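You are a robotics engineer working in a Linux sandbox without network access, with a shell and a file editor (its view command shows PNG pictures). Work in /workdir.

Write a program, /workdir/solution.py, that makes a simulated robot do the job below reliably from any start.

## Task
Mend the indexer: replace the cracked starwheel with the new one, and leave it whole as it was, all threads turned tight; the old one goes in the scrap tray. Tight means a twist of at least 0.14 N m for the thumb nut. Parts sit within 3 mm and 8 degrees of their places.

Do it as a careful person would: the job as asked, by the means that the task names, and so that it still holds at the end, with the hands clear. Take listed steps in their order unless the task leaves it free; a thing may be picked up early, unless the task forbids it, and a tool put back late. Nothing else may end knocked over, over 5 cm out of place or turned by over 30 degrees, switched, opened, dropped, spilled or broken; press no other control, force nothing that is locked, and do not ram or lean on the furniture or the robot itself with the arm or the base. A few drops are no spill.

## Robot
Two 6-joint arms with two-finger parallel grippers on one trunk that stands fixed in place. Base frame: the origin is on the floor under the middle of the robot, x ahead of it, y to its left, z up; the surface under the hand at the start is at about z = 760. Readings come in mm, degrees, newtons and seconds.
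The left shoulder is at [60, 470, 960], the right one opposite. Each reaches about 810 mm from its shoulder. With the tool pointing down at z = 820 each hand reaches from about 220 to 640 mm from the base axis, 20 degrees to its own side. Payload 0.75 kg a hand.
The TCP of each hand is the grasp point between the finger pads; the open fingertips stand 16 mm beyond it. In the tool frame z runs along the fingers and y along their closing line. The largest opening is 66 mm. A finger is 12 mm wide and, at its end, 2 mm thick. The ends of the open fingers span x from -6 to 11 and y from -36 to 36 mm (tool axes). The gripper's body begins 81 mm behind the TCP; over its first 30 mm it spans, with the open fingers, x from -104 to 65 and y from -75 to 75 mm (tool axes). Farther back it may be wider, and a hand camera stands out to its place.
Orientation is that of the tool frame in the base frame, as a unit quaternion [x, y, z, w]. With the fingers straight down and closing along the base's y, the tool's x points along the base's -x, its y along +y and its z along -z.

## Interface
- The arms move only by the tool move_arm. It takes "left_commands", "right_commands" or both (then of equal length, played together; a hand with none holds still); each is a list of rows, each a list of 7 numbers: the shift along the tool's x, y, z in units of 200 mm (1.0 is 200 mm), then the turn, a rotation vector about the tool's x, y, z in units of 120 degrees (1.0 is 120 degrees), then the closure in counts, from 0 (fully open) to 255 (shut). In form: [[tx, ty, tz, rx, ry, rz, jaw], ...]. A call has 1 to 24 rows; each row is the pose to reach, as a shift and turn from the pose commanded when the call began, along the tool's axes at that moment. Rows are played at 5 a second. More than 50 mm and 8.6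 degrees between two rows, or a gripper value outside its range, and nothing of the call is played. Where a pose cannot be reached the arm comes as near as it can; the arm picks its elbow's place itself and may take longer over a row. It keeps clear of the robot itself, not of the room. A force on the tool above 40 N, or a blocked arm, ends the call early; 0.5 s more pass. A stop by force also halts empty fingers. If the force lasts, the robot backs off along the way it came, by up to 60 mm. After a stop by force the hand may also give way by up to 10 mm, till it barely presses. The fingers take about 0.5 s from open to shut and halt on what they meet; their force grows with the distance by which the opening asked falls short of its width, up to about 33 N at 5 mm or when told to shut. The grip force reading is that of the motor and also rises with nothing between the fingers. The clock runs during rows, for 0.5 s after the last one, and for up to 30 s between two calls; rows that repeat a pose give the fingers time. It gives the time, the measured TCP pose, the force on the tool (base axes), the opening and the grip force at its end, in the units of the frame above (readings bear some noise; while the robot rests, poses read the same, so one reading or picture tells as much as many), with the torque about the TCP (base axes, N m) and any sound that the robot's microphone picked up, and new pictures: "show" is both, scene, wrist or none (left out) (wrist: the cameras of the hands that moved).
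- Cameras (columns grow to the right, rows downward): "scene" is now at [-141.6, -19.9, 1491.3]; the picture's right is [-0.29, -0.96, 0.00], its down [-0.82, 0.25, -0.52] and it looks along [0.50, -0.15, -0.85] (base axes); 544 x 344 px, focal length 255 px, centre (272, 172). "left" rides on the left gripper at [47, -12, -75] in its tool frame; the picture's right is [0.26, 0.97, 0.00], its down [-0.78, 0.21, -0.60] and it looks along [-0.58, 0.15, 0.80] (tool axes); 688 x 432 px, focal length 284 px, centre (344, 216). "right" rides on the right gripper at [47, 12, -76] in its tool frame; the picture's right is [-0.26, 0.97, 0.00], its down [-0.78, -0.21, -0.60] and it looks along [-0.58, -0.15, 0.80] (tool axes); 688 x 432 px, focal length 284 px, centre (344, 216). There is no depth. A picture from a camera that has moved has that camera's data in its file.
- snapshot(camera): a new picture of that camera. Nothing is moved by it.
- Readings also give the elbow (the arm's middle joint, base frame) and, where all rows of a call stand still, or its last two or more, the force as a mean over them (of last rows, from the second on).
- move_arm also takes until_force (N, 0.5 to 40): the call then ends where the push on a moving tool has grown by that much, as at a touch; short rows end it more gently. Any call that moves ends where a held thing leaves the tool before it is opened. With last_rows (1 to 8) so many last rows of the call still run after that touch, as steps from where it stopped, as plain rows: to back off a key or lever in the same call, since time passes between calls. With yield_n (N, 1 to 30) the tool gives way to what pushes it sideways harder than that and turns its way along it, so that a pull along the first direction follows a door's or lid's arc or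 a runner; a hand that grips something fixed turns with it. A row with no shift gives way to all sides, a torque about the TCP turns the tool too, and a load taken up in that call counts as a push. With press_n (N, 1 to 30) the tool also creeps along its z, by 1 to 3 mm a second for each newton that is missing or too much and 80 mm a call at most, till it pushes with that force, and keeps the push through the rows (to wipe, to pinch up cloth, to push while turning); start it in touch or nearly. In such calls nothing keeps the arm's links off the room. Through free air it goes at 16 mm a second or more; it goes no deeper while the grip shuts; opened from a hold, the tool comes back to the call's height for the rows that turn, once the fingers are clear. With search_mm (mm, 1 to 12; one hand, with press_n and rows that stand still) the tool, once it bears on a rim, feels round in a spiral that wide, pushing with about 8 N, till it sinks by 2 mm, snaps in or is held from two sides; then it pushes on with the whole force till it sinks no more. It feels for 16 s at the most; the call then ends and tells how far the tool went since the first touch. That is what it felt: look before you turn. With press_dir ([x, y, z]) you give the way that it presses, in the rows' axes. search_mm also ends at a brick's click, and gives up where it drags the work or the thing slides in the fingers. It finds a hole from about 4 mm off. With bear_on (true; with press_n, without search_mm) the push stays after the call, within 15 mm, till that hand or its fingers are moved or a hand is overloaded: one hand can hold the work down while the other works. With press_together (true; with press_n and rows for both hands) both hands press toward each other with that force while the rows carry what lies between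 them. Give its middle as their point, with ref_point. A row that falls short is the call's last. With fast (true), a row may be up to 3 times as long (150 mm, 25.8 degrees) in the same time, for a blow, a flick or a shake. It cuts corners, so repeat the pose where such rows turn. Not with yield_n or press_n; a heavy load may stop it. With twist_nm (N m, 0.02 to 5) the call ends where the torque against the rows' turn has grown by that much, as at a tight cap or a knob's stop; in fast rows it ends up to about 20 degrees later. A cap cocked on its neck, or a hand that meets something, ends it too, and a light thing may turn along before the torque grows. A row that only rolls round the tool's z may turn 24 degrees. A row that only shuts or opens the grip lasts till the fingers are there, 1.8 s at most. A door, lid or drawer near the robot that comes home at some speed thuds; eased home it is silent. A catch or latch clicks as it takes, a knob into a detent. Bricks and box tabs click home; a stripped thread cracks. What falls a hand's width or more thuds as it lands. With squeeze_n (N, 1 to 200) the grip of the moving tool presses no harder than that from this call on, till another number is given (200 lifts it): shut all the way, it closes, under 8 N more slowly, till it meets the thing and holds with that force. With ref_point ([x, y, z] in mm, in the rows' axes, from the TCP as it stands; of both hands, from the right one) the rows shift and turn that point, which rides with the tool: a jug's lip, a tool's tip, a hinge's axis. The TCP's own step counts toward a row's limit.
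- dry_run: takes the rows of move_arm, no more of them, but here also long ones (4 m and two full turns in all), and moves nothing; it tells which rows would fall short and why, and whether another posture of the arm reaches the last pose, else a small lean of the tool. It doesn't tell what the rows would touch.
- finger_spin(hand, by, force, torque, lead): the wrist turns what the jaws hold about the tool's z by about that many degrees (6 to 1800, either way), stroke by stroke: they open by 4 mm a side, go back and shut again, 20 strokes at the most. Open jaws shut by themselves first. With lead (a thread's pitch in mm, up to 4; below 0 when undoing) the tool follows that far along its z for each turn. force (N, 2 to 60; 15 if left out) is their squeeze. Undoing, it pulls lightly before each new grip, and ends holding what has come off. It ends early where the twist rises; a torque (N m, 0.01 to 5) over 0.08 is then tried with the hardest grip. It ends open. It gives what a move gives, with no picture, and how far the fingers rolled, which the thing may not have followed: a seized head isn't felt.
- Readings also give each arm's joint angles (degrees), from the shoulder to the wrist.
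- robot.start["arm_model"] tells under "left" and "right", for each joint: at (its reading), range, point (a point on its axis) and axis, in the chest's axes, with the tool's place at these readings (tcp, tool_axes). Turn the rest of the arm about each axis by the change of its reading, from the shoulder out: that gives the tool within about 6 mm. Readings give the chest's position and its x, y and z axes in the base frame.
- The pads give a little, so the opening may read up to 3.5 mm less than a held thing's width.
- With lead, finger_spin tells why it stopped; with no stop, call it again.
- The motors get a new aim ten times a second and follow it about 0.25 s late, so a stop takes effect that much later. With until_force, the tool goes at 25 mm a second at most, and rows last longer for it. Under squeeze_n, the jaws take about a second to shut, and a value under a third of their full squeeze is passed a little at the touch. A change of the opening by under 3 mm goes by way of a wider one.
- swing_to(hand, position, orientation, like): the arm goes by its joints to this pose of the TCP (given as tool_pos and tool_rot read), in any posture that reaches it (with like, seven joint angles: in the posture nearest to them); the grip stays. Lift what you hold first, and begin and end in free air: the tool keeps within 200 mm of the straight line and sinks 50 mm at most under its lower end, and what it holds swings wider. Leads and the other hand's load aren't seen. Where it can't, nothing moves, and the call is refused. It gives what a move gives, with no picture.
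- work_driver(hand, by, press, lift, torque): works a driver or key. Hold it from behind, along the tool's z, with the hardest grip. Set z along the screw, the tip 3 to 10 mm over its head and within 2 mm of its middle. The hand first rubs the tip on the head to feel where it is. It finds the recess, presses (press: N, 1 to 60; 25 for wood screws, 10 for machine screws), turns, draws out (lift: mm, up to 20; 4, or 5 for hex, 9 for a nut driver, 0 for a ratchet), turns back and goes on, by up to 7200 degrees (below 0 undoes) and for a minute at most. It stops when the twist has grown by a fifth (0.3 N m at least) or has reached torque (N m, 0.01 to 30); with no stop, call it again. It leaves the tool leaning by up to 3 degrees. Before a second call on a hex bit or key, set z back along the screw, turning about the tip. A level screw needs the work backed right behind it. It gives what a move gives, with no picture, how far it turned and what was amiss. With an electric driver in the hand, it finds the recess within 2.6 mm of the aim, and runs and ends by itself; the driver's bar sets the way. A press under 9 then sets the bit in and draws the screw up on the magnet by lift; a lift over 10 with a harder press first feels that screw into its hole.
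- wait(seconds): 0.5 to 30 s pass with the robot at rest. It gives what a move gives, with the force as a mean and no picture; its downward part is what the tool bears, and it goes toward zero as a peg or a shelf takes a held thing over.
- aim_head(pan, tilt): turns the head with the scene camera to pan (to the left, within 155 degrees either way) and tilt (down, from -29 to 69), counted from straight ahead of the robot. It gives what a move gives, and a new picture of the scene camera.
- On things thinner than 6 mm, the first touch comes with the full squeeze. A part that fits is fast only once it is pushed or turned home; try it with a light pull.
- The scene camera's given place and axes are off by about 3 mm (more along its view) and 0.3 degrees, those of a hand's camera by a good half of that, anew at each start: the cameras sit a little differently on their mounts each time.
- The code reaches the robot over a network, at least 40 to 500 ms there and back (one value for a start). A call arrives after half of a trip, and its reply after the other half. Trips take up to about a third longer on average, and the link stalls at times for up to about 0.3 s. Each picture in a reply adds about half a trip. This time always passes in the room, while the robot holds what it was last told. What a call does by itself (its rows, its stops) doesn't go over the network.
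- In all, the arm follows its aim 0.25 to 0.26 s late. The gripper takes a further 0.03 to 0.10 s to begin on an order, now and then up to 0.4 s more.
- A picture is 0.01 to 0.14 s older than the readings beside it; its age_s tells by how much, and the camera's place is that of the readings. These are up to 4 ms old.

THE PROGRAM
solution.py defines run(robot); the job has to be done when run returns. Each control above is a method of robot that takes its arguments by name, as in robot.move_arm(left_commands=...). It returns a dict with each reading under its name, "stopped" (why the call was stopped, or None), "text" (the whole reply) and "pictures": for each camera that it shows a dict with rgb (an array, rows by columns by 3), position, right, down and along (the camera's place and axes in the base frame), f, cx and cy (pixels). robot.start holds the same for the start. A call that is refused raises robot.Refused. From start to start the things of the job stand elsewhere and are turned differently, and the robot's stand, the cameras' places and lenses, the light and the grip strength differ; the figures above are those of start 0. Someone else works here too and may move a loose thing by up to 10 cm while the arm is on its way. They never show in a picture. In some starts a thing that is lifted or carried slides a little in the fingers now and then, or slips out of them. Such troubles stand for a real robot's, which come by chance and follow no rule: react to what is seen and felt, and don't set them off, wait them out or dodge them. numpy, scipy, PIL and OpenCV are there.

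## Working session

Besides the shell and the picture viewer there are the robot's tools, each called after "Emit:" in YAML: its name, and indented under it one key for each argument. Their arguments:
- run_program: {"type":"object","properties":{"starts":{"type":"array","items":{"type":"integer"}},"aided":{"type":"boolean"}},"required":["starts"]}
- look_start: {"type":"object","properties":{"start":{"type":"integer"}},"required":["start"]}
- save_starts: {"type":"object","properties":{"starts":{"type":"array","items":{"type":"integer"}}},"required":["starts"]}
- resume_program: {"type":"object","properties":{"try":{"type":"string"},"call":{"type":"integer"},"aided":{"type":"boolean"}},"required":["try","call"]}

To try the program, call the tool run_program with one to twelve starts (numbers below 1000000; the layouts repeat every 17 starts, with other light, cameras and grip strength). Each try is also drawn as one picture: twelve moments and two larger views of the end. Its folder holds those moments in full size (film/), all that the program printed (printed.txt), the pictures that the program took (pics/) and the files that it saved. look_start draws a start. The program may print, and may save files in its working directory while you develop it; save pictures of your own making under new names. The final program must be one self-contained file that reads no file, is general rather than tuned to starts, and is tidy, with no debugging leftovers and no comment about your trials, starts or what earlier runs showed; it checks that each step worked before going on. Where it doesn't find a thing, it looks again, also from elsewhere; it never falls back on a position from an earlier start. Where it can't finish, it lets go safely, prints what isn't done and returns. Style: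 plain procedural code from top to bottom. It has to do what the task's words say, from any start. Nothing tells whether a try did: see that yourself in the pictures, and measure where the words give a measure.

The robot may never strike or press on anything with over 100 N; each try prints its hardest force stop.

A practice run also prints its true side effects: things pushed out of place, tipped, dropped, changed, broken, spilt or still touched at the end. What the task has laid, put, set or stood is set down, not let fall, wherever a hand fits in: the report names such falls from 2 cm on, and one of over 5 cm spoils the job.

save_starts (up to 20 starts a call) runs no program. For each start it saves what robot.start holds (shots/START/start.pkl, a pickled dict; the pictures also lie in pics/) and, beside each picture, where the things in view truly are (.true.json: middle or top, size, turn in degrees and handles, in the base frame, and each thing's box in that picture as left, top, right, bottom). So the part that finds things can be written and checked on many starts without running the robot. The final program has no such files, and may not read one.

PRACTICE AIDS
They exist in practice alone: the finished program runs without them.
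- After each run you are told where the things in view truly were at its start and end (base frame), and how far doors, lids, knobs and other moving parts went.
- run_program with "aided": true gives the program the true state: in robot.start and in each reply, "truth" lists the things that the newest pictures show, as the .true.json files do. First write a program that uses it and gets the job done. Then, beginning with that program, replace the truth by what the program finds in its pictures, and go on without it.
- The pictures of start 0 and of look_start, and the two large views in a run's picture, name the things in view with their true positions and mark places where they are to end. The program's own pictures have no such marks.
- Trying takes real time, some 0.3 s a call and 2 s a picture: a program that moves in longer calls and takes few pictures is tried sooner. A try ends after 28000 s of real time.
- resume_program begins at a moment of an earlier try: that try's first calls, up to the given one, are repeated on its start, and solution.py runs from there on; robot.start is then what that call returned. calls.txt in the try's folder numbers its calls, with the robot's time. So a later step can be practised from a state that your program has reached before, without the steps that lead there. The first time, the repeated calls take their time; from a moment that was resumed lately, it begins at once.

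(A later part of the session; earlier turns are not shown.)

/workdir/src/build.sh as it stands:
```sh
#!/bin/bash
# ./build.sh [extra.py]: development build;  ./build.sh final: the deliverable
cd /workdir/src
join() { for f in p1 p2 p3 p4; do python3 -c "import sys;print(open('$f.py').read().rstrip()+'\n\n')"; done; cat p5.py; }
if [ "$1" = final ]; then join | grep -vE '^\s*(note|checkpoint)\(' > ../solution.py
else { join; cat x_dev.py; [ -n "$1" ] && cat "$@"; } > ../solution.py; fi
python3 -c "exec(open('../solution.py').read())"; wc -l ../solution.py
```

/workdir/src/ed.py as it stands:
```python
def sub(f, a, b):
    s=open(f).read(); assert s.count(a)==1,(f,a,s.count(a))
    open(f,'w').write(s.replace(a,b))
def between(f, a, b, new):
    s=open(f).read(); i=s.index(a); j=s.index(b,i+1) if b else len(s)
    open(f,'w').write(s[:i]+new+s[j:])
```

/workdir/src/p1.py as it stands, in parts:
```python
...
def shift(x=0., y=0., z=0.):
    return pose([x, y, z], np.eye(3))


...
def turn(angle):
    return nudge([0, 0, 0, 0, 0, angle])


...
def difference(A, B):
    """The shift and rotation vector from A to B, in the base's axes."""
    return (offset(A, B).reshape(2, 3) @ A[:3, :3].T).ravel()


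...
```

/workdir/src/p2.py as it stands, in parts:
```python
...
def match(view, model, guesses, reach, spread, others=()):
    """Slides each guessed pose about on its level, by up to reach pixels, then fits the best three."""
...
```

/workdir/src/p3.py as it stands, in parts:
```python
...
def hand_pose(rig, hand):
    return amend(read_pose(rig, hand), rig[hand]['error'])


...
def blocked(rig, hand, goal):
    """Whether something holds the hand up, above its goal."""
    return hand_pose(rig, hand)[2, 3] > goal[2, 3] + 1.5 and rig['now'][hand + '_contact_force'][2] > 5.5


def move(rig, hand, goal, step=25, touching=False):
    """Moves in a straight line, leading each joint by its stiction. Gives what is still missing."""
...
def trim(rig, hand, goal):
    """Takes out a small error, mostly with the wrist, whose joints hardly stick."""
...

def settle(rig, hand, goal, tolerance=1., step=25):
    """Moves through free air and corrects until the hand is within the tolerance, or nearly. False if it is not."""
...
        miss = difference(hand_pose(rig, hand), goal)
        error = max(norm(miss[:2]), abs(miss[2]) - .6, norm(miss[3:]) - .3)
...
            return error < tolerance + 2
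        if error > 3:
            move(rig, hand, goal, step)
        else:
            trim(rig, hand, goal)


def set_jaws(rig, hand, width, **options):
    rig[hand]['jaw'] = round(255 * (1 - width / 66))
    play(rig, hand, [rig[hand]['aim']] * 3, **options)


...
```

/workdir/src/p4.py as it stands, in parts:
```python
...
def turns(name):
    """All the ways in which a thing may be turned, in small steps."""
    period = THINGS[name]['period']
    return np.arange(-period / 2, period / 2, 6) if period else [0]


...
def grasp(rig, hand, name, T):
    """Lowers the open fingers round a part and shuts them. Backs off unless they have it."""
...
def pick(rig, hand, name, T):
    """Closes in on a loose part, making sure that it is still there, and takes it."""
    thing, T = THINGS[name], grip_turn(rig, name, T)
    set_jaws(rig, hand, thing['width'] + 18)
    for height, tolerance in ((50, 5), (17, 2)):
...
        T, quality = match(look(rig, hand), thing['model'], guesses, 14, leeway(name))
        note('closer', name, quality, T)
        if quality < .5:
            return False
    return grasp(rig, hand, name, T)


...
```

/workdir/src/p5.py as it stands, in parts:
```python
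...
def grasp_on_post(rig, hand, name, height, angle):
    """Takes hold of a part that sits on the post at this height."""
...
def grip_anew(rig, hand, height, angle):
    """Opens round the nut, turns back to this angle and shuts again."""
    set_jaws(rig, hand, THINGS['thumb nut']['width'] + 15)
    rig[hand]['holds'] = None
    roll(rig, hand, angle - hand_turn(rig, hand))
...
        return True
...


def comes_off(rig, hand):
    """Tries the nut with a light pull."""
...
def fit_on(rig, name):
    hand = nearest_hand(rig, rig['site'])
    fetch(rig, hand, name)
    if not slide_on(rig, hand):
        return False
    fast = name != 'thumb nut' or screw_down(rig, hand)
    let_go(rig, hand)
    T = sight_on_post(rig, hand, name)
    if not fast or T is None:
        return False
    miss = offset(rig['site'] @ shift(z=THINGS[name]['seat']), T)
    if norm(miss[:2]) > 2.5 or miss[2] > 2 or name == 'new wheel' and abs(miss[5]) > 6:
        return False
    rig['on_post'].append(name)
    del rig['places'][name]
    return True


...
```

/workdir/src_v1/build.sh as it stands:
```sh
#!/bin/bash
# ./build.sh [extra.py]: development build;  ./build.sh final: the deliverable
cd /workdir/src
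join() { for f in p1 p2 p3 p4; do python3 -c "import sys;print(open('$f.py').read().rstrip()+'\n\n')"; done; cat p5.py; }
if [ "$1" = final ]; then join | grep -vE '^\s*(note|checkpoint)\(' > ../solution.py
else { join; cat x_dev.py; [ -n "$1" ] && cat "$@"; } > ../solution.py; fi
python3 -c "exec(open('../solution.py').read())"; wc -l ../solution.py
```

```bash
cd /workdir/src && cat > /tmp/e1.py <<'EOF'
import sys; sys.path.insert(0,'/workdir/src')
from ed import *
between('p3.py','def settle(','def set_jaws','''def settle(rig, hand, goal, tolerance=1., step=25):
    """Moves through free air and corrects until the hand is within the tolerance, or nearly. False if it is not."""
    for attempt in range(11):
        miss = difference(hand_pose(rig, hand), goal)
        error = max(norm(miss[:2]), abs(miss[2]) - .6, norm(miss[3:]) - .3)
        if error < tolerance + .15 * attempt or attempt == 10 or attempt and blocked(rig, hand, goal):
            return error < tolerance + 2
        if error > 3:
            move(rig, hand, goal, step)
        else:
            trim(rig, hand, goal)


''')
sub('p5.py',"""    return grasp(rig, hand, 'thumb nut', rig['site'] @ shift(z=height) @ turn(angle))


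def comes_off""","""    if grasp(rig, hand, 'thumb nut', rig['site'] @ shift(z=height) @ turn(angle)):
        return True
    return any(grasp_on_post(rig, hand, 'thumb nut', height, angle) for _ in range(2))


def comes_off""")
sub('p5.py',"if norm(miss[:3]) > 2.5 or name ==","if norm(miss[:2]) > 2.5 or miss[2] > 2 or name ==")
sub('p4.py',"for z in (0, -5, 5) for a in (0, -8, 8)]","for z in (0, -5, 5) for a in turns(name)]")
EOF
python3 /tmp/e1.py && ./build.sh && grep -h "on post" /workdir/runs/02[12]*/notes.txt | python3 -c "
import sys,re,collections,numpy as np
D=collections.defaultdict(list)
for l in sys.stdin:
    m=re.match(r'\d+ on post (.*?) (\d\.\d\d) \[(.*?)\]',l); D[m[1]].append([float(m[2])]+list(map(float,m[3].split())))
np.set_printoptions(precision=2,suppress=True)
for k,v in D.items(): v=np.array(v); print(k,len(v),v.min(0),v.max(0))
"; sed -n '/^def pick/,/^def carry/p' p4.py
```

```text
1252 ../solution.py
thumb nut 36 [ 0.76 -0.5  -0.6  62.3  -0.   -0.   -2.5 ] [ 0.98  0.1   0.4  64.3   0.1  -0.    5.6 ]
collar 37 [ 0.83 -0.4  -0.6  49.3  -0.   -0.   -0.2 ] [ 0.96  0.3   0.4  50.8  -0.   -0.    0.1 ]
old wheel 18 [ 0.86 -0.1  -0.1  30.6   0.   -0.    0.  ] [ 0.94  0.1   0.1  31.4   0.   -0.    0.  ]
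new wheel 18 [ 0.83 -0.2  -0.2  30.6  -0.   -0.   -1.3 ] [ 0.93  0.4   0.5  31.5  -0.   -0.    1.2 ]
def pick(rig, hand, name, T):
    """Closes in on a loose part, making sure that it is still there, and takes it."""
    thing, T = THINGS[name], grip_turn(rig, name, T)
    set_jaws(rig, hand, thing['width'] + 18)
    for height, tolerance in ((50, 5), (17, 2)):
        settle(rig, hand, drawn_in(rig, hand, T @ shift(z=thing['grip'] + height)), tolerance, 15)
        guesses = [T @ shift(z=z) @ turn(a) for z in (0, -5, 5) for a in turns(name)]
        T, quality = match(look(rig, hand), thing['model'], guesses, 14, leeway(name))
        note('closer', name, quality, T)
        if quality < .5:
            return False
    return grasp(rig, hand, name, T)


def carry(rig, hand, T, height):
```

```bash
cd /workdir; ls; cat build.sh; wc -l src/*.py; cat src/p1*.py
```

```text
dev
pics
runs
shots
solution.py
src
src_v1
start0
    6 src/ed.py
  156 src/p1.py
  216 src/p2.py
  209 src/p3.py
  309 src/p4.py
  311 src/p5.py
   19 src/x1.py
   24 src/x2.py
   24 src/x3.py
   10 src/x4.py
   23 src/x5.py
    9 src/x6.py
   13 src/x7.py
   34 src/x_common.py
   51 src/x_dev.py
   30 src/x_lib.py
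 1444 total
"""Replaces the cracked starwheel of a Geneva indexer.

Lengths are in mm and angles in degrees. Poses are upright 4 x 4 matrices: a part's pose lies in the middle of its
underside, the indexer's on the table under its post, a hand's at the TCP. The arms' readings are off by some
millimetres and degrees. Each hand therefore measures its own error against the indexer, whenever it sees it.
"""
import cv2
import numpy as np
from numpy.linalg import inv, norm
from scipy.spatial.transform import Rotation


# ---------------------------------------------------------------- poses

def pose(position, rotation):
    T = np.eye(4)
    T[:3, :3], T[:3, 3] = rotation, position
    return T


def shift(x=0., y=0., z=0.):
    return pose([x, y, z], np.eye(3))


def nudge(v):
    """The pose of a shift and a rotation vector."""
    return pose(v[:3], Rotation.from_rotvec(v[3:], degrees=True).as_matrix())


def turn(angle):
    return nudge([0, 0, 0, 0, 0, angle])


def offset(A, B):
    """The shift and rotation vector from A to B, in A's axes."""
    D = inv(A) @ B
    return np.r_[D[:3, 3], Rotation.from_matrix(D[:3, :3]).as_rotvec(degrees=True)]


def difference(A, B):
    """The shift and rotation vector from A to B, in the base's axes."""
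    return (offset(A, B).reshape(2, 3) @ A[:3, :3].T).ravel()


def amend(T, v):
    """The pose, shifted and turned about its own origin by a difference."""
    return pose(T[:3, 3] + v[:3], nudge(v)[:3, :3] @ T[:3, :3])


def apply(T, points):
    return np.asarray(points) @ T[:3, :3].T + T[:3, 3]


def apart(A, B):
    return norm(A[:2, 3] - B[:2, 3])


def yaw(T):
    return np.degrees(np.arctan2(T[1, 0], T[0, 0]))


def lean(T):
    return np.degrees(np.arccos(min(T[2, 2], 1)))


# ---------------------------------------------------------------- the things, as sets of upright prisms

def arc(x, y, radius, start=0, end=360):
    a = np.radians(np.linspace(start, end, int(abs(end - start) / 4) + 2))
    return np.c_[x + radius * np.cos(a), y + radius * np.sin(a)]


def rectangle(x0, x1, y0, y1):
    return np.array([[x0, y0], [x1, y0], [x1, y1], [x0, y1]], float)


def rounded_rectangle(x, y, radius):
    corners = rectangle(radius - x, x - radius, radius - y, y - radius)
    return np.vstack([arc(*corner, radius, 90 * k + 180, 90 * k + 270) for k, corner in enumerate(corners)])


def corner_angle(a, b, opposite):
    return np.degrees(np.arccos((a * a + b * b - opposite * opposite) / (2 * a * b)))


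def prism(outline, bottom, top, gap=1.5, hollow=False):
    """A prism over a counter-clockwise outline, sampled every gap. Hollow ones (bores, labels) hide nothing."""
    ring = np.vstack([outline, outline[:1]])
    ring = ring[np.r_[True, norm(np.diff(ring, axis=0), axis=1) > 1e-6]]
    steps = np.diff(ring, axis=0)
    tangents = steps / norm(steps, axis=1, keepdims=True)
    along = np.r_[0, np.cumsum(norm(steps, axis=1))]
    s = np.arange(gap / 2, along[-1], gap)
    k = np.searchsorted(along, s) - 1
    origin = outline.min(0) - 1
    inside = np.zeros(((outline.max(0) + 1 - origin) * 4).astype(int)[::-1] + 1, np.uint8)
    cv2.fillPoly(inside, [np.round((outline - origin) * 64).astype(np.int32)], 1, shift=4)
    return dict(corners=ring[:-1], sides=tangents, points=ring[k] + tangents[k] * (s - along[k])[:, None],
                tangents=tangents[k], bottom=bottom, top=top, hollow=hollow, origin=origin,
                inside=cv2.erode(inside, np.ones((5, 5), np.uint8)) > 0)


def star_outline(tip=39.6, slot=3.5, root=14.9, hollow=28.55, centres=56):
    span = corner_angle(centres, hollow, tip)
    mouth = np.sqrt(tip ** 2 - slot ** 2)
    notch = np.array([[mouth, -slot], [root, -slot], [root, slot], [mouth, slot]]) @ turn(45)[:2, :2].T
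    quarter = np.vstack([arc(centres, 0, hollow, 180 + span, 180 - span), notch])
    return np.vstack([quarter @ turn(a)[:2, :2].T for a in (0, 90, 180, 270)])


def fluted_outline(radius=12.5, depth=.9, flutes=14):
    a = np.linspace(0, 2 * np.pi, 6 * flutes, endpoint=False)
    return np.c_[np.cos(a), np.sin(a)] * np.c_[radius - depth * np.abs(np.sin(a * flutes / 2))]


def driver_outline(radius=27.9, relief=40.3, centres=56):
    a, b = corner_angle(centres, radius, relief), corner_angle(centres, relief, radius)
    return np.vstack([arc(0, -centres, radius, a - 90, 270 - a), arc(0, -2 * centres, relief, 90 + b, 90 - b)])


TABLE_Z = 760
PLATE = (-67.9, 55.6, -126.7, 62.7)
STUD_TOP = 75.5
TRAY_FLOOR = 4
FRAME = [prism(rectangle(*PLATE), 0, 18.6, 2.5),
         prism(rectangle(-65.6, -54.4, -43.6, 45.3), 0, 18.8, 2.5, hollow=True),
         prism(driver_outline(), 29.4, 38.8),
         prism(arc(18.9, -56, 5.8), 38.8, 61.4),
         prism(arc(0, 0, 9.7), 18.6, 31),
         prism(arc(0, 0, 3.9), 31, 63.5),
         prism(arc(0, 0, 2.9), 63.5, STUD_TOP)]
WHEEL = [prism(star_outline(), 0, 7.8), prism(arc(0, 0, 11.8), 7.8, 20), prism(arc(0, 0, 4.2), 0, 20, hollow=True)]
COLLAR = [prism(arc(0, 0, 14.9), 0, 12), prism(arc(0, 0, 4.5), 0, 12, hollow=True)]
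NUT = [prism(fluted_outline(), 4.5, 14, .7), prism(arc(0, 0, 3.2), 0, 14, .7, hollow=True)]
TRAY = [prism(rounded_rectangle(57.5, 62.5, 7), 20.5, 22, 2.5)]

# period: the turn after which it looks the same (0 if round); seat: its height on the post;
# grip: the TCP's height over its underside; width: the opening when it is held
THINGS = {
    'thumb nut': dict(model=NUT, colour='yellow', radius=12.5, height=14, period=360 / 14, seat=64, grip=20, width=23.5),
    'collar': dict(model=COLLAR, colour='blue', radius=15, height=12, period=0, seat=51, grip=19, width=29),
    'old wheel': dict(model=WHEEL, colour='yellow', radius=40, height=20, period=90, seat=31, grip=27, width=23),
    'new wheel': dict(model=WHEEL, colour='yellow', radius=40, height=20, period=90, seat=31, grip=27, width=23),
    'scrap tray': dict(model=TRAY, colour='red', radius=65, height=22, period=180),
}


def raised(model, height):
    return [dict(s, bottom=s['bottom'] + height, top=s['top'] + height) for s in model]


def assembly(names):
    """The indexer with these parts on its post."""
    return FRAME + [s for name in names for s in raised(THINGS[name]['model'], THINGS[name]['seat'])]

cat: build.sh: No such file or directory
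```

```bash
cd /workdir; cat src/p2*.py src/p3*.py
```

```text
# ---------------------------------------------------------------- pictures

FLIP = pose([0, 0, 0], np.diag([-1., 1, -1]))       # between a hand's upright axes and its tool's axes
RAY_STEPS = np.array([1, 2, 3, 4.5, 6, 8, 10, 12, 15, 18, 21, 24, 28, 32, 36, 41, 46, 52, 58])

# One finger in the tool's axes, y counted from its pad: two convex hulls, and three edges that the camera sees.
FINGER_HULLS = [
    np.array([[9, 0, 17.5], [9, 2, 17.5], [-2, 0, 17.5], [-2, 2, 17.5], [-19, 7, -58], [-19, 30, -58], [21, 5, -37],
              [15, 27, -40], [-19, 0, -30]]),
    np.array([[x, y, z] for y in (6, 32)
              for x, z in ((20, -37), (25, -41), (27, -47), (26, -53), (20, -58), (-19, -66), (-19, -58))])]
FINGER_EDGES = [([7.5, .1, 16.6], [1, 0, 16.4], 8), ([8.34, 4.51, 14], [14.23, 15.7, -14], 20),
                ([-2.57, .3, 14], [-18.23, 4.56, -30], 24)]


def camera_pose(picture):
    axes = np.array([picture['right'], picture['down'], picture['along']]).T
    return pose(picture['position'], Rotation.from_matrix(axes).as_matrix())


def make_view(picture, camera):
    red, green, blue = picture['rgb'].astype(np.float32).transpose(2, 0, 1)
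    return dict(rgb=picture['rgb'], camera=camera, inverse=inv(camera), f=picture['f'],
                centre=np.array([picture['cx'], picture['cy']]) - .5, free=np.ones(red.shape, bool),
                features=np.dstack([(red + green + blue) / 3, red - green, (red + green) / 2 - blue]))


def project(view, points):
    q = apply(view['inverse'], points)
    return view['f'] * q[:, :2] / np.maximum(q[:, 2:], 1) + view['centre']


def mask_fingers(view, tool, width):
    free = view['free'].astype(np.uint8)
    for side in (-1, 1):
        for hull in FINGER_HULLS:
            pixels = project(view, apply(tool, (hull + [0, width / 2, 0]) * [1, side, 1]))
            cv2.fillConvexPoly(free, cv2.convexHull(np.clip(pixels, -5000, 5000).astype(np.int32)), 0)
    view['free'] = cv2.erode(free, np.ones((7, 7), np.uint8)) > 0


def in_sight(view, pixels):
    i = np.round(pixels).astype(int)
    ok = (i >= 0).all(1) & (i < view['free'].shape[::-1]).all(1)
    ok[ok] = view['free'][i[ok, 1], i[ok, 0]]
    return ok


def hidden(model, points, eye):
    rays = (eye - points) / norm(eye - points, axis=1, keepdims=True)
    probes = points[:, None] + RAY_STEPS[:, None] * rays[:, None]
    hit = np.zeros(probes.shape[:2], bool)
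    for s in model:
        if not s['hollow']:
            near = (probes[..., 2] > s['bottom'] + .1) & (probes[..., 2] < s['top'] - .1)
            i = ((probes[near][:, :2] - s['origin']) * 4 + .5).astype(int).clip(0, np.array(s['inside'].shape[::-1]) - 1)
            hit[near] |= s['inside'][i[:, 1], i[:, 0]]
    return hit.any(1)


def faces_eye(points, tangents, eye):
    return tangents[:, 1] * (eye[0] - points[:, 0]) > tangents[:, 0] * (eye[1] - points[:, 1])


def prism_edges(s, eye):
    """Points and directions of a prism's rims and silhouette, as seen from above."""
    front = faces_eye(s['points'], s['tangents'], eye) & (not s['hollow'])
    level = np.pad(s['tangents'], ((0, 0), (0, 1)))
    points = [np.insert(s['points'], 2, s['top'], axis=1), np.insert(s['points'][front], 2, s['bottom'], axis=1)]
    directions = [level, level[front]]
    front = faces_eye(s['corners'], s['sides'], eye) & (not s['hollow'])
    heights = np.arange(s['bottom'] + 1, s['top'] - .5, 1.5)
    for corner in s['corners'][front != np.roll(front, 1)]:
        points.append(np.c_[np.tile(corner, (len(heights), 1)), heights])
        directions.append(np.tile([0., 0, 1], (len(heights), 1)))
    return np.vstack(points), np.vstack(directions)


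def visible_edges(view, model, T, others=()):
    """The model's edges that neither it nor the others, given as (model, pose), hide."""
    eye = apply(inv(T), view['camera'][:3, 3])
    points, directions = map(np.vstack, zip(*[prism_edges(s, eye) for s in model]))
    for other, U in [(model, T), *others]:
        keep = ~hidden(other, apply(inv(U) @ T, points), apply(inv(U) @ T, eye))
        points, directions = points[keep], directions[keep]
    return points, directions


def pixels_and_normals(view, T, points, directions):
    pixels = project(view, apply(T, points))
    along = project(view, apply(T, points + .1 * directions)) - pixels
    along /= norm(along, axis=1, keepdims=True) + 1e-9
    return pixels, along[:, ::-1] * [-1, 1]


def nearest_edges(view, pixels, normals, reach):
    """The distance along each normal to the likeliest edge in the picture, and its strength from 0 to 1."""
    d = np.arange(-reach - 1.5, reach + 1.51, .5)
    profile = 0
    for side in (-1.2, 0, 1.2):
        at = pixels[:, None] + d[:, None] * normals[:, None] + side * normals[:, None, ::-1] * [1, -1]
        profile += cv2.remap(view['features'], at.astype(np.float32), None, cv2.INTER_LINEAR,
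                             borderMode=cv2.BORDER_REPLICATE) / 3
    slope = norm(profile[:, 4:] - profile[:, :-4], axis=2)
    mid, d = slope[:, 1:-1], d[3:-3]
    strength = np.where((mid >= slope[:, :-2]) & (mid > slope[:, 2:]), mid ** 2 / (mid ** 2 + 20 ** 2), 0)
    k = np.argmax(strength * mid ** .25 * np.exp(-(d / reach) ** 2), axis=1)
    i = np.arange(len(k))
    a, b, c = slope[i, k], slope[i, k + 1], slope[i, k + 2]
    return d[k] + np.clip(.25 * (a - c) / np.minimum(a - 2 * b + c, -1e-6), -.25, .25), strength[i, k]


def fit_edges(view, T, points, directions, expected, spread, reach):
    """One round of pulling a pose onto the picture's edges. Gives it with the share of edges that agree."""
    pixels, normals = pixels_and_normals(view, T, points, directions)
    ok = in_sight(view, pixels)
    if ok.sum() < 25:
        return T, 0.
    points, pixels, normals = points[ok], pixels[ok], normals[ok]
    miss, strength = nearest_edges(view, pixels, normals, reach)
    jacobian = np.stack([((project(view, apply(T @ nudge(.01 * e), points)) - pixels) * normals).sum(1) * 100
                         for e in np.eye(6)], 1)
    stiffness = np.diag(1 / np.square(spread))
    pull = stiffness @ offset(T, expected)
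    step = np.zeros(6)
    for _ in range(6):
        weighted = jacobian.T * .3 * strength / (1 + (4 * (miss - jacobian @ step) / reach) ** 2) ** 2
        step = np.linalg.solve(weighted @ jacobian + stiffness, weighted @ miss + pull)
    return T @ nudge(step), np.mean((np.abs(miss - jacobian @ step) < 1) & (strength > .25))


def fit(view, model, T, spread, others=()):
    """The model's pose in the picture, within about spread of T, and the quality of the match from 0 to 1."""
    expected, quality = T, 0.
    for reach in (8, 6, 5, 4, 3, 2, 2):
        T, quality = fit_edges(view, T, *visible_edges(view, model, T, others), expected, spread, reach)
    return T, quality


def edge_maps(view):
    """For each of eight directions, how near each pixel is to an edge that faces that way."""
    if 'maps' not in view:
        smooth = cv2.GaussianBlur(view['features'], (0, 0), 1)
        gx, gy = cv2.Sobel(smooth, -1, 1, 0) / 4, cv2.Sobel(smooth, -1, 0, 1) / 4
        xx, yy, xy = (gx * gx).sum(2), (gy * gy).sum(2), (gx * gy).sum(2)
        maps = []
        for a in np.arange(8) * np.pi / 4:
            m = np.clip(((xx - yy) * np.cos(a) + 2 * xy * np.sin(a)) / (xx + yy + 25 ** 2), 0, 1) ** 2
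            m = cv2.GaussianBlur(cv2.dilate(m.astype(np.float32), np.ones((3, 3))), (0, 0), 1.3)
            maps.append(np.pad(np.where(view['free'], m, .2), 1, constant_values=.2))
        view['maps'] = np.array(maps)
    return view['maps']


def match(view, model, guesses, reach, spread, others=()):
    """Slides each guessed pose about on its level, by up to reach pixels, then fits the best three."""
    maps = edge_maps(view)
    grid = np.arange(-reach, reach + 1, 2)
    found = []
    for T in guesses:
        points, directions = visible_edges(view, model, T, others)
        if len(points) < 25:
            continue
        few = slice(None, None, len(points) // 300 + 1)
        pixels, normals = pixels_and_normals(view, T, points[few], directions[few])
        k = np.round(np.arctan2(normals[:, 1], normals[:, 0]) * 8 / np.pi).astype(int) % 8
        i = np.round(pixels).astype(int) + 1
        u, v = np.clip(i[:, :1] + grid, 0, maps.shape[2] - 1), np.clip(i[:, 1:] + grid, 0, maps.shape[1] - 1)
        score = maps[k[:, None, None], v[:, :, None], u[:, None, :]].mean(0)
        row, column = np.unravel_index(score.argmax(), score.shape)
        middle = apply(T, points.mean(0))
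        pixel = project(view, [middle])[0] + grid[[column, row]]
        ray = view['camera'][:3, :3] @ [*(pixel - view['centre']), view['f']]
        way = view['camera'][:3, 3] - middle
        found.append((score.max(), shift(*(way - ray * way[2] / ray[2])) @ T))
    found.sort(key=lambda f: -f[0])
    return max((fit(view, model, T, spread, others) for _, T in found[:3]), key=lambda f: f[1], default=(guesses[0], 0.))


def match_leaning(view, model, T, quality, others=()):
    """Tries whether a thing that matches poorly at T leans. Gives the pose and quality that hold."""
    tilts = [(0, 0)] + [(size * np.cos(a), size * np.sin(a)) for size in (7, 15) for a in np.arange(8) * np.pi / 4]
    guesses, spread = [T @ nudge([0, 0, z, *tilt, 0]) for tilt in tilts for z in (-5, 0, 5)], [6, 6, 6, 4, 4, 4]
    U, better = fit(view, model, match(view, model, guesses, 10, spread, others)[0], spread, others)
    return (U, better) if better > quality + .12 else (T, quality)


def blobs(view, colour, radius, height):
    """Upright poses on the table under patches of this colour and about this radius, the clearest first."""
    red, green, blue = view['rgb'].astype(np.float32).transpose(2, 0, 1)
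    excess = dict(red=red - np.maximum(green, blue), yellow=np.minimum(red, green) - blue,
                  blue=blue - np.maximum(red, green))[colour]
    tint = np.clip(excess / (view['rgb'].max(2) + np.float32(30)), 0, .4) * view['free']
    x, y = np.mgrid[140:660:2., -520:520:2.]
    pixels = project(view, np.c_[x.ravel(), y.ravel(), np.full(x.size, TABLE_Z + height)])
    plan = cv2.remap(tint, pixels.reshape(*x.shape, 2).clip(-9, 9999).astype(np.float32), None, cv2.INTER_LINEAR)
    score = cv2.GaussianBlur(plan, (0, 0), radius / 4) - cv2.GaussianBlur(plan, (0, 0), radius / 2)
    peaks = np.argwhere((score == cv2.dilate(score, np.ones((int(radius), int(radius))))) & (score > .02))
    return [shift(x[i, j], y[i, j], TABLE_Z) for i, j in sorted(peaks, key=lambda p: -score[p[0], p[1]])]


def camera_mount(picture, tool, width):
    """Where a hand's camera really sits on its tool, from the fingers in its picture."""
    view = make_view(picture, camera_pose(picture))
    points, directions = [], []
    for a, b, count in FINGER_EDGES:
        for side in (-1, 1):
            line = (np.linspace(a, b, count) + [0, width / 2, 0]) * [1, side, 1]
            points.append(line)
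            directions.append(np.gradient(line, axis=0))
    T = tool
    for reach in (14, 12, 10, 8, 6, 4, 3, 2, 2):
        T, _ = fit_edges(view, T, np.vstack(points), np.vstack(directions), tool, [3, 3, 3, .02, .02, .02], reach)
    return inv(T) @ view['camera']


# ---------------------------------------------------------------- arms

HANDS = ('left', 'right')
JOINTS = [0, 1, 3, 4, 5, 6]
STICTION = np.array([.22, .78, .25, .06, .05, .2])      # how far each joint's aim runs ahead before it moves
WRIST = 200                                             # from the TCP up to the wrist's centre
REACH = 594                                             # from a shoulder, with the fingers down
ROW_UNITS = np.array([200, 200, 200, 120, 120, 120])


def call(rig, control, **arguments):
    reply = getattr(rig['robot'], control)(**arguments)
    rig['now'] = {**rig['now'], **reply}
    return reply


def read_pose(rig, hand):
    now = rig['now']
    return pose(now[hand + '_tool_pos'], Rotation.from_quat(now[hand + '_tool_rot']).as_matrix()) @ FLIP


def hand_pose(rig, hand):
    return amend(read_pose(rig, hand), rig[hand]['error'])


def as_read(rig, hand, H):
    """What the hand reads when it is at this pose."""
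    return amend(H, -rig[hand]['error'])


def opening(rig, hand):
    return rig['now'][hand + '_grip_width']


def forward(arm, angles):
    """The hand's pose at these joint angles, and how it moves with each of them."""
    T, axes = arm['chest'], []
    for joint, angle in zip(JOINTS, angles):
        axis, point = (np.array(arm['model'][key][joint]) for key in ('axis', 'point'))
        axis /= norm(axis)
        axes.append((T[:3, :3] @ axis, apply(T, point)))
        R = Rotation.from_rotvec(axis * (angle - arm['model']['at'][joint]), degrees=True).as_matrix()
        T = T @ pose(point - R @ point, R)
    T = T @ pose(arm['model']['tcp'], Rotation.from_matrix(np.transpose(arm['model']['tool_axes'])).as_matrix()) @ FLIP
    return T, np.array([[*np.radians(np.cross(axis, T[:3, 3] - point)), *axis] for axis, point in axes]).T


def joint_step(jacobian, wanted, weights, costs):
    return np.linalg.lstsq(np.vstack([jacobian * np.c_[weights], np.diag(costs)]), np.r_[wanted * weights, np.zeros(6)],
                           rcond=None)[0]


def joint_angles(rig, hand):
    """The rounded joint readings, refined by the reading of the hand's pose."""
    angles = np.array(rig['now'][hand + '_joint angles'])[JOINTS]
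    T, jacobian = forward(rig[hand], angles)
    return angles + joint_step(jacobian, difference(T, read_pose(rig, hand)), np.repeat([7, 17], 3), np.full(6, 25))


def solve(arm, goal, angles):
    for _ in range(40):
        T, jacobian = forward(arm, angles)
        wanted = difference(T, goal)
        if np.abs(wanted).max() < .01:
            break
        step = joint_step(jacobian, wanted, np.ones(6), np.full(6, .01))
        angles = angles + step / max(1, np.abs(step).max() / 5)
        angles[2] = max(angles[2], 6)
    return angles


def play(rig, hand, aims, **options):
    """Sends the arm through these joint aims."""
    arm = rig[hand]
    for first in range(0, len(aims), 24):
        start = forward(arm, arm['aim'])[0] @ FLIP
        batch = aims[first:first + 24]
        rows = [[*(offset(start, forward(arm, aim)[0] @ FLIP) / ROW_UNITS).tolist(), arm['jaw']] for aim in batch]
        stopped = call(rig, 'move_arm', **{hand + '_commands': rows}, **options)['stopped']
        arm['aim'] = batch[-1]
        if stopped:
            arm['aim'] = joint_angles(rig, hand)
            return False
    return True


def blocked(rig, hand, goal):
    """Whether something holds the hand up, above its goal."""
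    return hand_pose(rig, hand)[2, 3] > goal[2, 3] + 1.5 and rig['now'][hand + '_contact_force'][2] > 5.5


def move(rig, hand, goal, step=25, touching=False):
    """Moves in a straight line, leading each joint by its stiction. Gives what is still missing."""
    H = hand_pose(rig, hand)
    if apart(H, goal) > 120:            # the arm sags as it reaches out, so long ways go in parts
        move(rig, hand, amend(H, difference(H, goal) * (1 - 80 / apart(H, goal))), step)
        if rig['now']['stopped']:
            return difference(hand_pose(rig, hand), goal)
    arm, angles = rig[hand], joint_angles(rig, hand)
    start, way = forward(arm, angles)[0], offset(read_pose(rig, hand), as_read(rig, hand, goal))
    lead = np.clip(arm['aim'] - angles, -STICTION, STICTION)
    count = int(max(norm(way[:3]) / step, norm(way[3:]) / 6.5)) + 1
    aims = []
    for k in range(1, count + 1):
        before, angles = angles, solve(arm, start @ nudge(way * k / count), angles)
        lead = lead + (STICTION * np.sign(angles - before) - lead) * np.minimum(np.abs(angles - before) / .08, 1)
        aims.append(angles + lead)
    if play(rig, hand, aims + aims[-1:]) and not touching and not blocked(rig, hand, goal):
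        arm['aim'] = joint_angles(rig, hand) + lead
    return difference(hand_pose(rig, hand), goal)


def trim(rig, hand, goal):
    """Takes out a small error, mostly with the wrist, whose joints hardly stick."""
    arm, angles = rig[hand], joint_angles(rig, hand)
    miss = difference(read_pose(rig, hand), as_read(rig, hand, goal))
    step = joint_step(forward(arm, angles)[1], miss, np.array([1, 1, .6, 1, 1, 1.5]), [4, 5, 1.5, 1.5, 1.5, .5])
    lead = np.clip(arm['aim'] - angles, -STICTION, STICTION)
    lead += (STICTION * np.sign(step) - lead) * np.minimum(np.abs(step) / .15, 1)
    if play(rig, hand, [angles + .8 * step + lead]):
        angles = joint_angles(rig, hand)
        arm['aim'] = angles + np.clip(arm['aim'] - angles, -STICTION, STICTION)
    return difference(hand_pose(rig, hand), goal)


def settle(rig, hand, goal, tolerance=1., step=25):
    """Moves through free air and corrects until the hand is within the tolerance, or nearly. False if it is not."""
    for attempt in range(11):
        miss = difference(hand_pose(rig, hand), goal)
        error = max(norm(miss[:2]), abs(miss[2]) - .6, norm(miss[3:]) - .3)
        if error < tolerance + .15 * attempt or attempt == 10 or attempt and blocked(rig, hand, goal):
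            return error < tolerance + 2
        if error > 3:
            move(rig, hand, goal, step)
        else:
            trim(rig, hand, goal)


def set_jaws(rig, hand, width, **options):
    rig[hand]['jaw'] = round(255 * (1 - width / 66))
    play(rig, hand, [rig[hand]['aim']] * 3, **options)


def roll(rig, hand, angle, rate=20, **options):
    """Turns the hand about its fingers, counter-clockwise from above. Gives how far it went."""
    before = hand_pose(rig, hand)
    count = int(np.ceil(abs(angle) / rate))
    rows = [[0, 0, 0, 0, 0, -angle * k / count / 120, rig[hand]['jaw']] for k in range(1, count + 1)]
    angles = joint_angles(rig, hand)
    call(rig, 'move_arm', **{hand + '_commands': rows}, **options)
    rig[hand]['aim'] = rig[hand]['aim'] + (joint_angles(rig, hand) - angles) * [0, 0, 0, 0, 0, 1]
    return offset(before, hand_pose(rig, hand))[5]


def look(rig, hand):
    tool = hand_pose(rig, hand) @ FLIP
    view = make_view(call(rig, 'snapshot', camera=hand)['pictures'][hand], tool @ rig[hand]['mount'])
    mask_fingers(view, tool, opening(rig, hand))
    return view


def set_up(robot):
    start = robot.start
    rig = dict(robot=robot, now=start, on_post=['old wheel', 'collar', 'thumb nut'], places={})
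    chest = pose(start['chest position'], np.transpose(start['chest axes']))
    for hand in HANDS:
        model = start['arm_model'][hand]
        mount = camera_mount(start['pictures'][hand], read_pose(rig, hand) @ FLIP, opening(rig, hand))
        rig[hand] = dict(model=model, chest=chest, shoulder=chest @ shift(*model['point'][1]), mount=mount,
                         error=np.zeros(6), jaw=0, holds=None)
        rig[hand]['aim'] = joint_angles(rig, hand)
    return rig


def distance(rig, hand, T):
    return apart(rig[hand]['shoulder'], T)


def nearest_hand(rig, T):
    return min(HANDS, key=lambda hand: distance(rig, hand, T))


def in_reach(rig, hand, T):
    """Whether this hand reaches a place with ease, or at least better than the other one."""
    return distance(rig, hand, T) < REACH - 8 or hand == nearest_hand(rig, T)


def drawn_in(rig, hand, H):
    """The pose, drawn in toward the shoulder as far as the arm needs."""
    out = apply(as_read(rig, hand, H), [0, 0, WRIST]) - rig[hand]['shoulder'][:3, 3]
    limit = np.sqrt((REACH + 6) ** 2 - out[2] ** 2)
    return shift(*out[:2] * min(0, limit / norm(out[:2]) - 1)) @ H


def fly(rig, hand, goal):
    """Moves the empty hand to a pose up high, clear of all that is on the table."""
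    H = hand_pose(rig, hand)
    if H[2, 3] < TABLE_Z + 100 and apart(H, goal) > 15:
        move(rig, hand, drawn_in(rig, hand, shift(z=TABLE_Z + 112 - H[2, 3]) @ H), 15)
    move(rig, hand, drawn_in(rig, hand, goal))


def withdraw(rig, hand):
    x, y = rig[hand]['shoulder'][:2, 3]
    rest = shift(x + 170, .72 * y, TABLE_Z + 220)
    if norm(offset(hand_pose(rig, hand), rest)) > 30:
        fly(rig, hand, rest)
```

```bash
cd /workdir; cat src/p4*.py
```

```text
# ---------------------------------------------------------------- finding things
# rig['site'] is the indexer's pose; rig['places'] holds where each loose thing was last seen or let go.

def on_table(T):
    return shift(*T[:2, 3], TABLE_Z) @ turn(yaw(T))


def facing(T, angle, period=0):
    """Of the poses in which a thing looks the same, the one turned nearest to this angle."""
    return T @ turn(period * round((angle - yaw(T)) / period) if period else angle - yaw(T))


def turns(name):
    """All the ways in which a thing may be turned, in small steps."""
    period = THINGS[name]['period']
    return np.arange(-period / 2, period / 2, 6) if period else [0]


def leeway(name):
    """How far a loose thing's pose may be from a guess. Only large things show their height and lean well."""
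    radius = THINGS[name]['radius']
    return [10, 10, radius / 3.5, radius / 20, radius / 20, 5]


def overviews(rig):
    """Pictures of the table from the head, turned differently each time."""
    for hand in HANDS:
        withdraw(rig, hand)
    for pan, tilt in ((0, 52), (-22, 56), (22, 56)):
        picture = call(rig, 'aim_head', pan=pan, tilt=tilt)['pictures']['scene']
        yield make_view(picture, camera_pose(picture))


def survey_indexer(rig):
    """Finds the indexer by its red driver. Gives the picture that showed it."""
    for view in overviews(rig):
        found = [match(view, assembly(rig['on_post']), [T @ turn(a) @ shift(y=56) for a in (-8, 0, 8)], 4,
                       [10, 10, 1, .3, .3, 5]) for T in blobs(view, 'red', 28, 38)[:5]]
        T, quality = max(found, key=lambda f: f[1], default=(None, 0))
        note('survey indexer', quality, T)
        if quality > .72:
            rig['site'] = on_table(T)
            return view
    raise RuntimeError('the indexer is nowhere to be seen')


def plate_gap(rig, T):
    """How far a place is from the indexer's plate; below zero on it."""
    x, y = offset(rig['site'], T)[:2]
    return max(PLATE[0] - x, x - PLATE[1], PLATE[2] - y, y - PLATE[3])


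def look_alikes(rig, name):
    """The radius and the pose of each other thing that has this one's colour."""
    places = {**rig['places'], **{other: rig['site'] @ shift(z=THINGS[other]['seat']) for other in rig['on_post']}}
    return [(THINGS[other]['radius'], T) for other, T in places.items()
            if other != name and THINGS[other]['colour'] == THINGS[name]['colour']]


def may_be(rig, name, T):
    """Whether a loose thing can lie there: in reach, off the leaflet, and not where another thing is."""
    x, y = offset(rig['site'], T)[:2]
    if distance(rig, nearest_hand(rig, T), T) > REACH + 20 or x < -215 or x > -15 and y > 85:
        return False
    if name == 'scrap tray':
        return plate_gap(rig, T) > 30
    return all(apart(T, U) > 1.4 * min(radius, THINGS[name]['radius']) for radius, U in look_alikes(rig, name))


def candidates(rig, view, name):
    """Patches of a thing's colour and size that belong to no other thing, near where it was if that is known."""
    thing, last, eye = THINGS[name], rig['places'].get(name), view['camera'][:3, 3]
    found = []
    for T in blobs(view, thing['colour'], thing['radius'], thing['height'] / 2):
        ray = (T[:3, 3] - eye) / norm(T[:3, 3] - eye)
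        alone = all(norm(np.cross(ray, U[:3, 3] - eye)) > radius + 3 for radius, U in look_alikes(rig, name))
        if alone and may_be(rig, name, T) and (last is None or apart(T, last) < 220):
            found.append(T)
    return found


def survey(rig, name, views):
    """Finds a loose thing roughly, from the head."""
    for view in views:
        for T in candidates(rig, view, name)[:1]:
            guesses = [T @ turn(a) for a in turns(name)]
            T = match(view, THINGS[name]['model'], guesses, 4, [5, 5, 1, .3, .3, 5])[0]
            rig['places'][name] = on_table(T)
            note('survey', name, T, truth(rig, name))
            return True
    return False


def held(rig, hand):
    arm = rig[hand]
    return [(THINGS[arm['holds']]['model'], hand_pose(rig, hand) @ arm['hold'])] if arm['holds'] else []


def calibrate(rig, hand, view, seen):
    """Corrects the hand's pose and its picture by where it saw the indexer."""
    fix = rig['site'] @ inv(seen)
    rig[hand]['error'] = difference(read_pose(rig, hand), fix @ hand_pose(rig, hand))
    view.update(camera=fix @ view['camera'], inverse=inv(fix @ view['camera']))


def sight_indexer(rig, hand):
    """Finds the indexer with this hand's camera, looking from several sides if need be."""
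    model, spread = assembly(rig['on_post']), [20, 20, 20, 6, 6, 6]
    for x, y in ((-45, 0), (-90, -40), (-30, 20)):
        fly(rig, hand, rig['site'] @ shift(x, y, 150))
        view = look(rig, hand)
        guesses = [shift(z=z) @ rig['site'] @ turn(a) for a in (-6, -2, 2, 6) for z in (-12, 0, 12)]
        T, quality = fit(view, model, match(view, model, guesses, 44, spread)[0], spread)
        note('indexer', hand, quality, T)
        if quality > .62:
            calibrate(rig, hand, view, T)
            return
    raise RuntimeError(f'the {hand} hand cannot make out the indexer')


def sight(rig, hand, name, expected):
    """The pose of a loose thing in one picture of the hand's camera, or None."""
    thing, view = THINGS[name], look(rig, hand)
    for spot in [expected] + candidates(rig, view, name)[:3]:
        heights = (0, 18.6, 38.8) if plate_gap(rig, spot) < 8 else (0,)
        guesses = [spot @ shift(z=z) @ turn(a) for z in heights for a in turns(name)]
        T, quality = match(view, thing['model'], guesses, 20 + int(thing['radius'] / 2), leeway(name), held(rig, hand))
        if .3 < quality < .7 and 'wheel' in name:
            T, quality = match_leaning(view, thing['model'], T, quality, held(rig, hand))
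        note('sight', name, quality, T, truth(rig, name))
        if quality > .66 and may_be(rig, name, T):
            rig['places'][name] = on_table(T)
            return T
    return None


def lookouts(rig, name):
    """Spots at which to look for a loose part, each with the side to look from.

    First comes the place where it was last seen, then each patch of its colour that the head sees."""
    last, patches = rig['places'][name], []
    for side in ((-10, 0), (-50, 60), (-50, -60)):
        yield last, side
    for view in overviews(rig):
        patches += [T for T in candidates(rig, view, name)[:3] if all(apart(T, U) > 25 for U in patches)]
    for T in patches:
        yield T, (-10, 0)


def locate(rig, hand, name):
    """The pose of a loose part, or None if it is at none of its lookouts."""
    for spot, side in lookouts(rig, name):
        fly(rig, hand, facing(shift(*side, 125) @ spot, 0))
        T = sight(rig, hand, name, spot)
        if T is not None:
            return T
    return None


def track_held(rig, hand, view):
    """Measures how the held part sits in the fingers."""
    arm, H, thing = rig[hand], hand_pose(rig, hand), THINGS[rig[hand]['holds']]
    guesses = [H @ arm['hold'] @ turn(a) for a in [0, *turns(arm['holds'])]]
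    T, quality = match(view, thing['model'], guesses, 4, [3, 1, 3, .15, .15, 4])
    if quality < .75:
        T, quality = match_leaning(view, thing['model'], T, quality)
    note('held', quality, inv(H) @ T)
    if quality > .45:
        arm['hold'] = facing(inv(H) @ T, 0, thing['period'])
    x, _, z = arm['hold'][:3, 3]
    arm['square'] = quality > .45 and abs(x) < 5 and z + thing['grip'] > -4.5 and lean(arm['hold']) < 3.5


def track(rig, hand):
    """Measures the hand's error anew, close to the indexer, and the part that it holds."""
    view, model, spread = look(rig, hand), assembly(rig['on_post']), [4, 4, 4, 1.5, 1.5, 1.5]
    if rig[hand]['holds']:
        track_held(rig, hand, view)
    T, quality = fit(view, model, rig['site'], spread, held(rig, hand))
    if quality < .6:
        U, better = match(view, model, [rig['site'] @ shift(z=z) for z in (-5, 0, 5)], 16, spread, held(rig, hand))
        T, quality = (U, better) if better > quality + .08 else (T, quality)
    if quality > .5:
        calibrate(rig, hand, view, T)
    note('site', quality, inv(rig['site']) @ T, rig[hand]['error'])
    return view


def sight_on_post(rig, hand, name):
    """The pose of a part that sits on the post, above the others, or None."""
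    thing, site = THINGS[name], rig['site']
    if norm(offset(site @ shift(z=100), hand_pose(rig, hand))[:3]) > 25:
        fly(rig, hand, site @ shift(-10, 0, 115))
    view = track(rig, hand)
    below = [(assembly([other for other in rig['on_post'] if other != name]), site)]
    heights = [thing['seat']] + [z for z in (38.8, 63.5, 70) if z > thing['seat'] + 3]
    guesses = [site @ shift(z=z) @ turn(a) for z in heights for a in turns(name)]
    T, quality = match(view, thing['model'], guesses, 0, [.5, .5, 3, .3, .3, 4], below)
    note('on post', name, quality, inv(site) @ T, truth(rig, name))
    return facing(T, yaw(site), thing['period']) if quality > .5 else None


# ---------------------------------------------------------------- handling parts

def holding(rig, hand):
    arm = rig[hand]
    if arm['holds'] and abs(opening(rig, hand) - THINGS[arm['holds']]['width']) > 3:
        arm['holds'] = None
    return arm['holds'] is not None


def part_pose(rig, hand):
    return hand_pose(rig, hand) @ rig[hand]['hold']


def let_go(rig, hand):
    set_jaws(rig, hand, max(opening(rig, hand), 24) + 15)
    rig[hand]['holds'] = None
    move(rig, hand, drawn_in(rig, hand, shift(z=35) @ hand_pose(rig, hand)), 8)


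def grasp(rig, hand, name, T):
    """Lowers the open fingers round a part and shuts them. Backs off unless they have it."""
    if settle(rig, hand, T @ shift(z=THINGS[name]['grip']), 1, 5):
        set_jaws(rig, hand, 0)
        hold = inv(hand_pose(rig, hand)) @ T
        hold[1, 3] = 0
        rig[hand].update(holds=name, hold=hold)
        note('grasp', name, opening(rig, hand), hold)
    if not holding(rig, hand):
        let_go(rig, hand)
    return holding(rig, hand)


def gaps(rig, name, T):
    """How far a place is from the edge of each other thing; below zero inside it."""
    return np.array([plate_gap(rig, T)] + [
        np.abs(offset(U, T)[:2]).max() - 62.5 if other == 'scrap tray' else apart(T, U) - THINGS[other]['radius']
        for other, U in rig['places'].items() if other != name])


def grip_turn(rig, name, T):
    """The part's pose, turned to where the fingers have room."""
    centre, span = facing(rig['places'][name], 0), THINGS[name]['radius'] + 11
    angle = -30 if 'wheel' in name else max((0, -30, -60, -90, 25), key=lambda a: min(
        12, *(np.abs(gaps(rig, name, centre @ turn(a) @ shift(y=y))).min() for y in (-span, span))))
    return facing(T, angle, THINGS[name]['period'])


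def pick(rig, hand, name, T):
    """Closes in on a loose part, making sure that it is still there, and takes it."""
    thing, T = THINGS[name], grip_turn(rig, name, T)
    set_jaws(rig, hand, thing['width'] + 18)
    for height, tolerance in ((50, 5), (17, 2)):
        settle(rig, hand, drawn_in(rig, hand, T @ shift(z=thing['grip'] + height)), tolerance, 15)
        guesses = [T @ shift(z=z) @ turn(a) for z in (0, -5, 5) for a in turns(name)]
        T, quality = match(look(rig, hand), thing['model'], guesses, 14, leeway(name))
        note('closer', name, quality, T)
        if quality < .5:
            return False
    return grasp(rig, hand, name, T)


def carry(rig, hand, T, height):
    """Takes the held part to this height over T, no higher on the way than it has to be."""
    arm, start = rig[hand], part_pose(rig, hand)
    way = apply(inv(rig['site']), np.linspace(start[:3, 3], T[:3, 3], 40))
    by_post = (np.hypot(way[:, 0], way[:, 1] + 30) < THINGS[arm['holds']]['radius'] + 75).any()
    level = max(height, STUD_TOP + 14 if by_post else 42)
    lift = max(0, TABLE_Z + level - start[2, 3])
    for goal, step in ((shift(z=lift) @ start, 6), (T @ shift(z=level), 20), (T @ shift(z=height), 12)):
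        if norm(offset(part_pose(rig, hand), goal)) > 5:
            move(rig, hand, goal @ inv(arm['hold']), step)
        rig['places'][arm['holds']] = on_table(part_pose(rig, hand))
        if not holding(rig, hand):
            return False
    return True


def set_down(rig, hand, T):
    """Lowers the held part onto T until the surface bears it, and lets go."""
    name = rig[hand]['holds']
    if not carry(rig, hand, T, 14):
        return False
    for depth in range(0, 30, 4):
        goal = T @ shift(z=-depth) @ inv(rig[hand]['hold'])
        move(rig, hand, goal, 3, touching=True)
        if blocked(rig, hand, goal) or not holding(rig, hand):
            break
    rig['places'][name] = on_table(part_pose(rig, hand))
    let_go(rig, hand)
    note('put', name, depth, rig['places'][name], truth(rig, name))
    return True


def free_spot(rig, name, hands):
    """A clear place in front of the indexer that these hands reach; for one hand, well to its side."""
    radius = THINGS[name]['radius']
    wish = np.mean([rig[hand]['shoulder'][1, 3] for hand in hands]) / 4

    def cost(T):
        too_far = max(distance(rig, hand, T) for hand in hands) - REACH + 15
        too_near = radius + 28 - min(gaps(rig, name, T @ shift(x=x)).min() for x in (0, -12))
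        return 50 * max(0, too_far) + 20 * max(0, too_near) + abs(T[1, 3] - wish) + .2 * apart(rig['site'], T)

    return min((rig['site'] @ shift(x, y) for x in np.arange(radius - 180, -85 - radius, 5) for y in range(-250, 251, 5)),
               key=cost)
```

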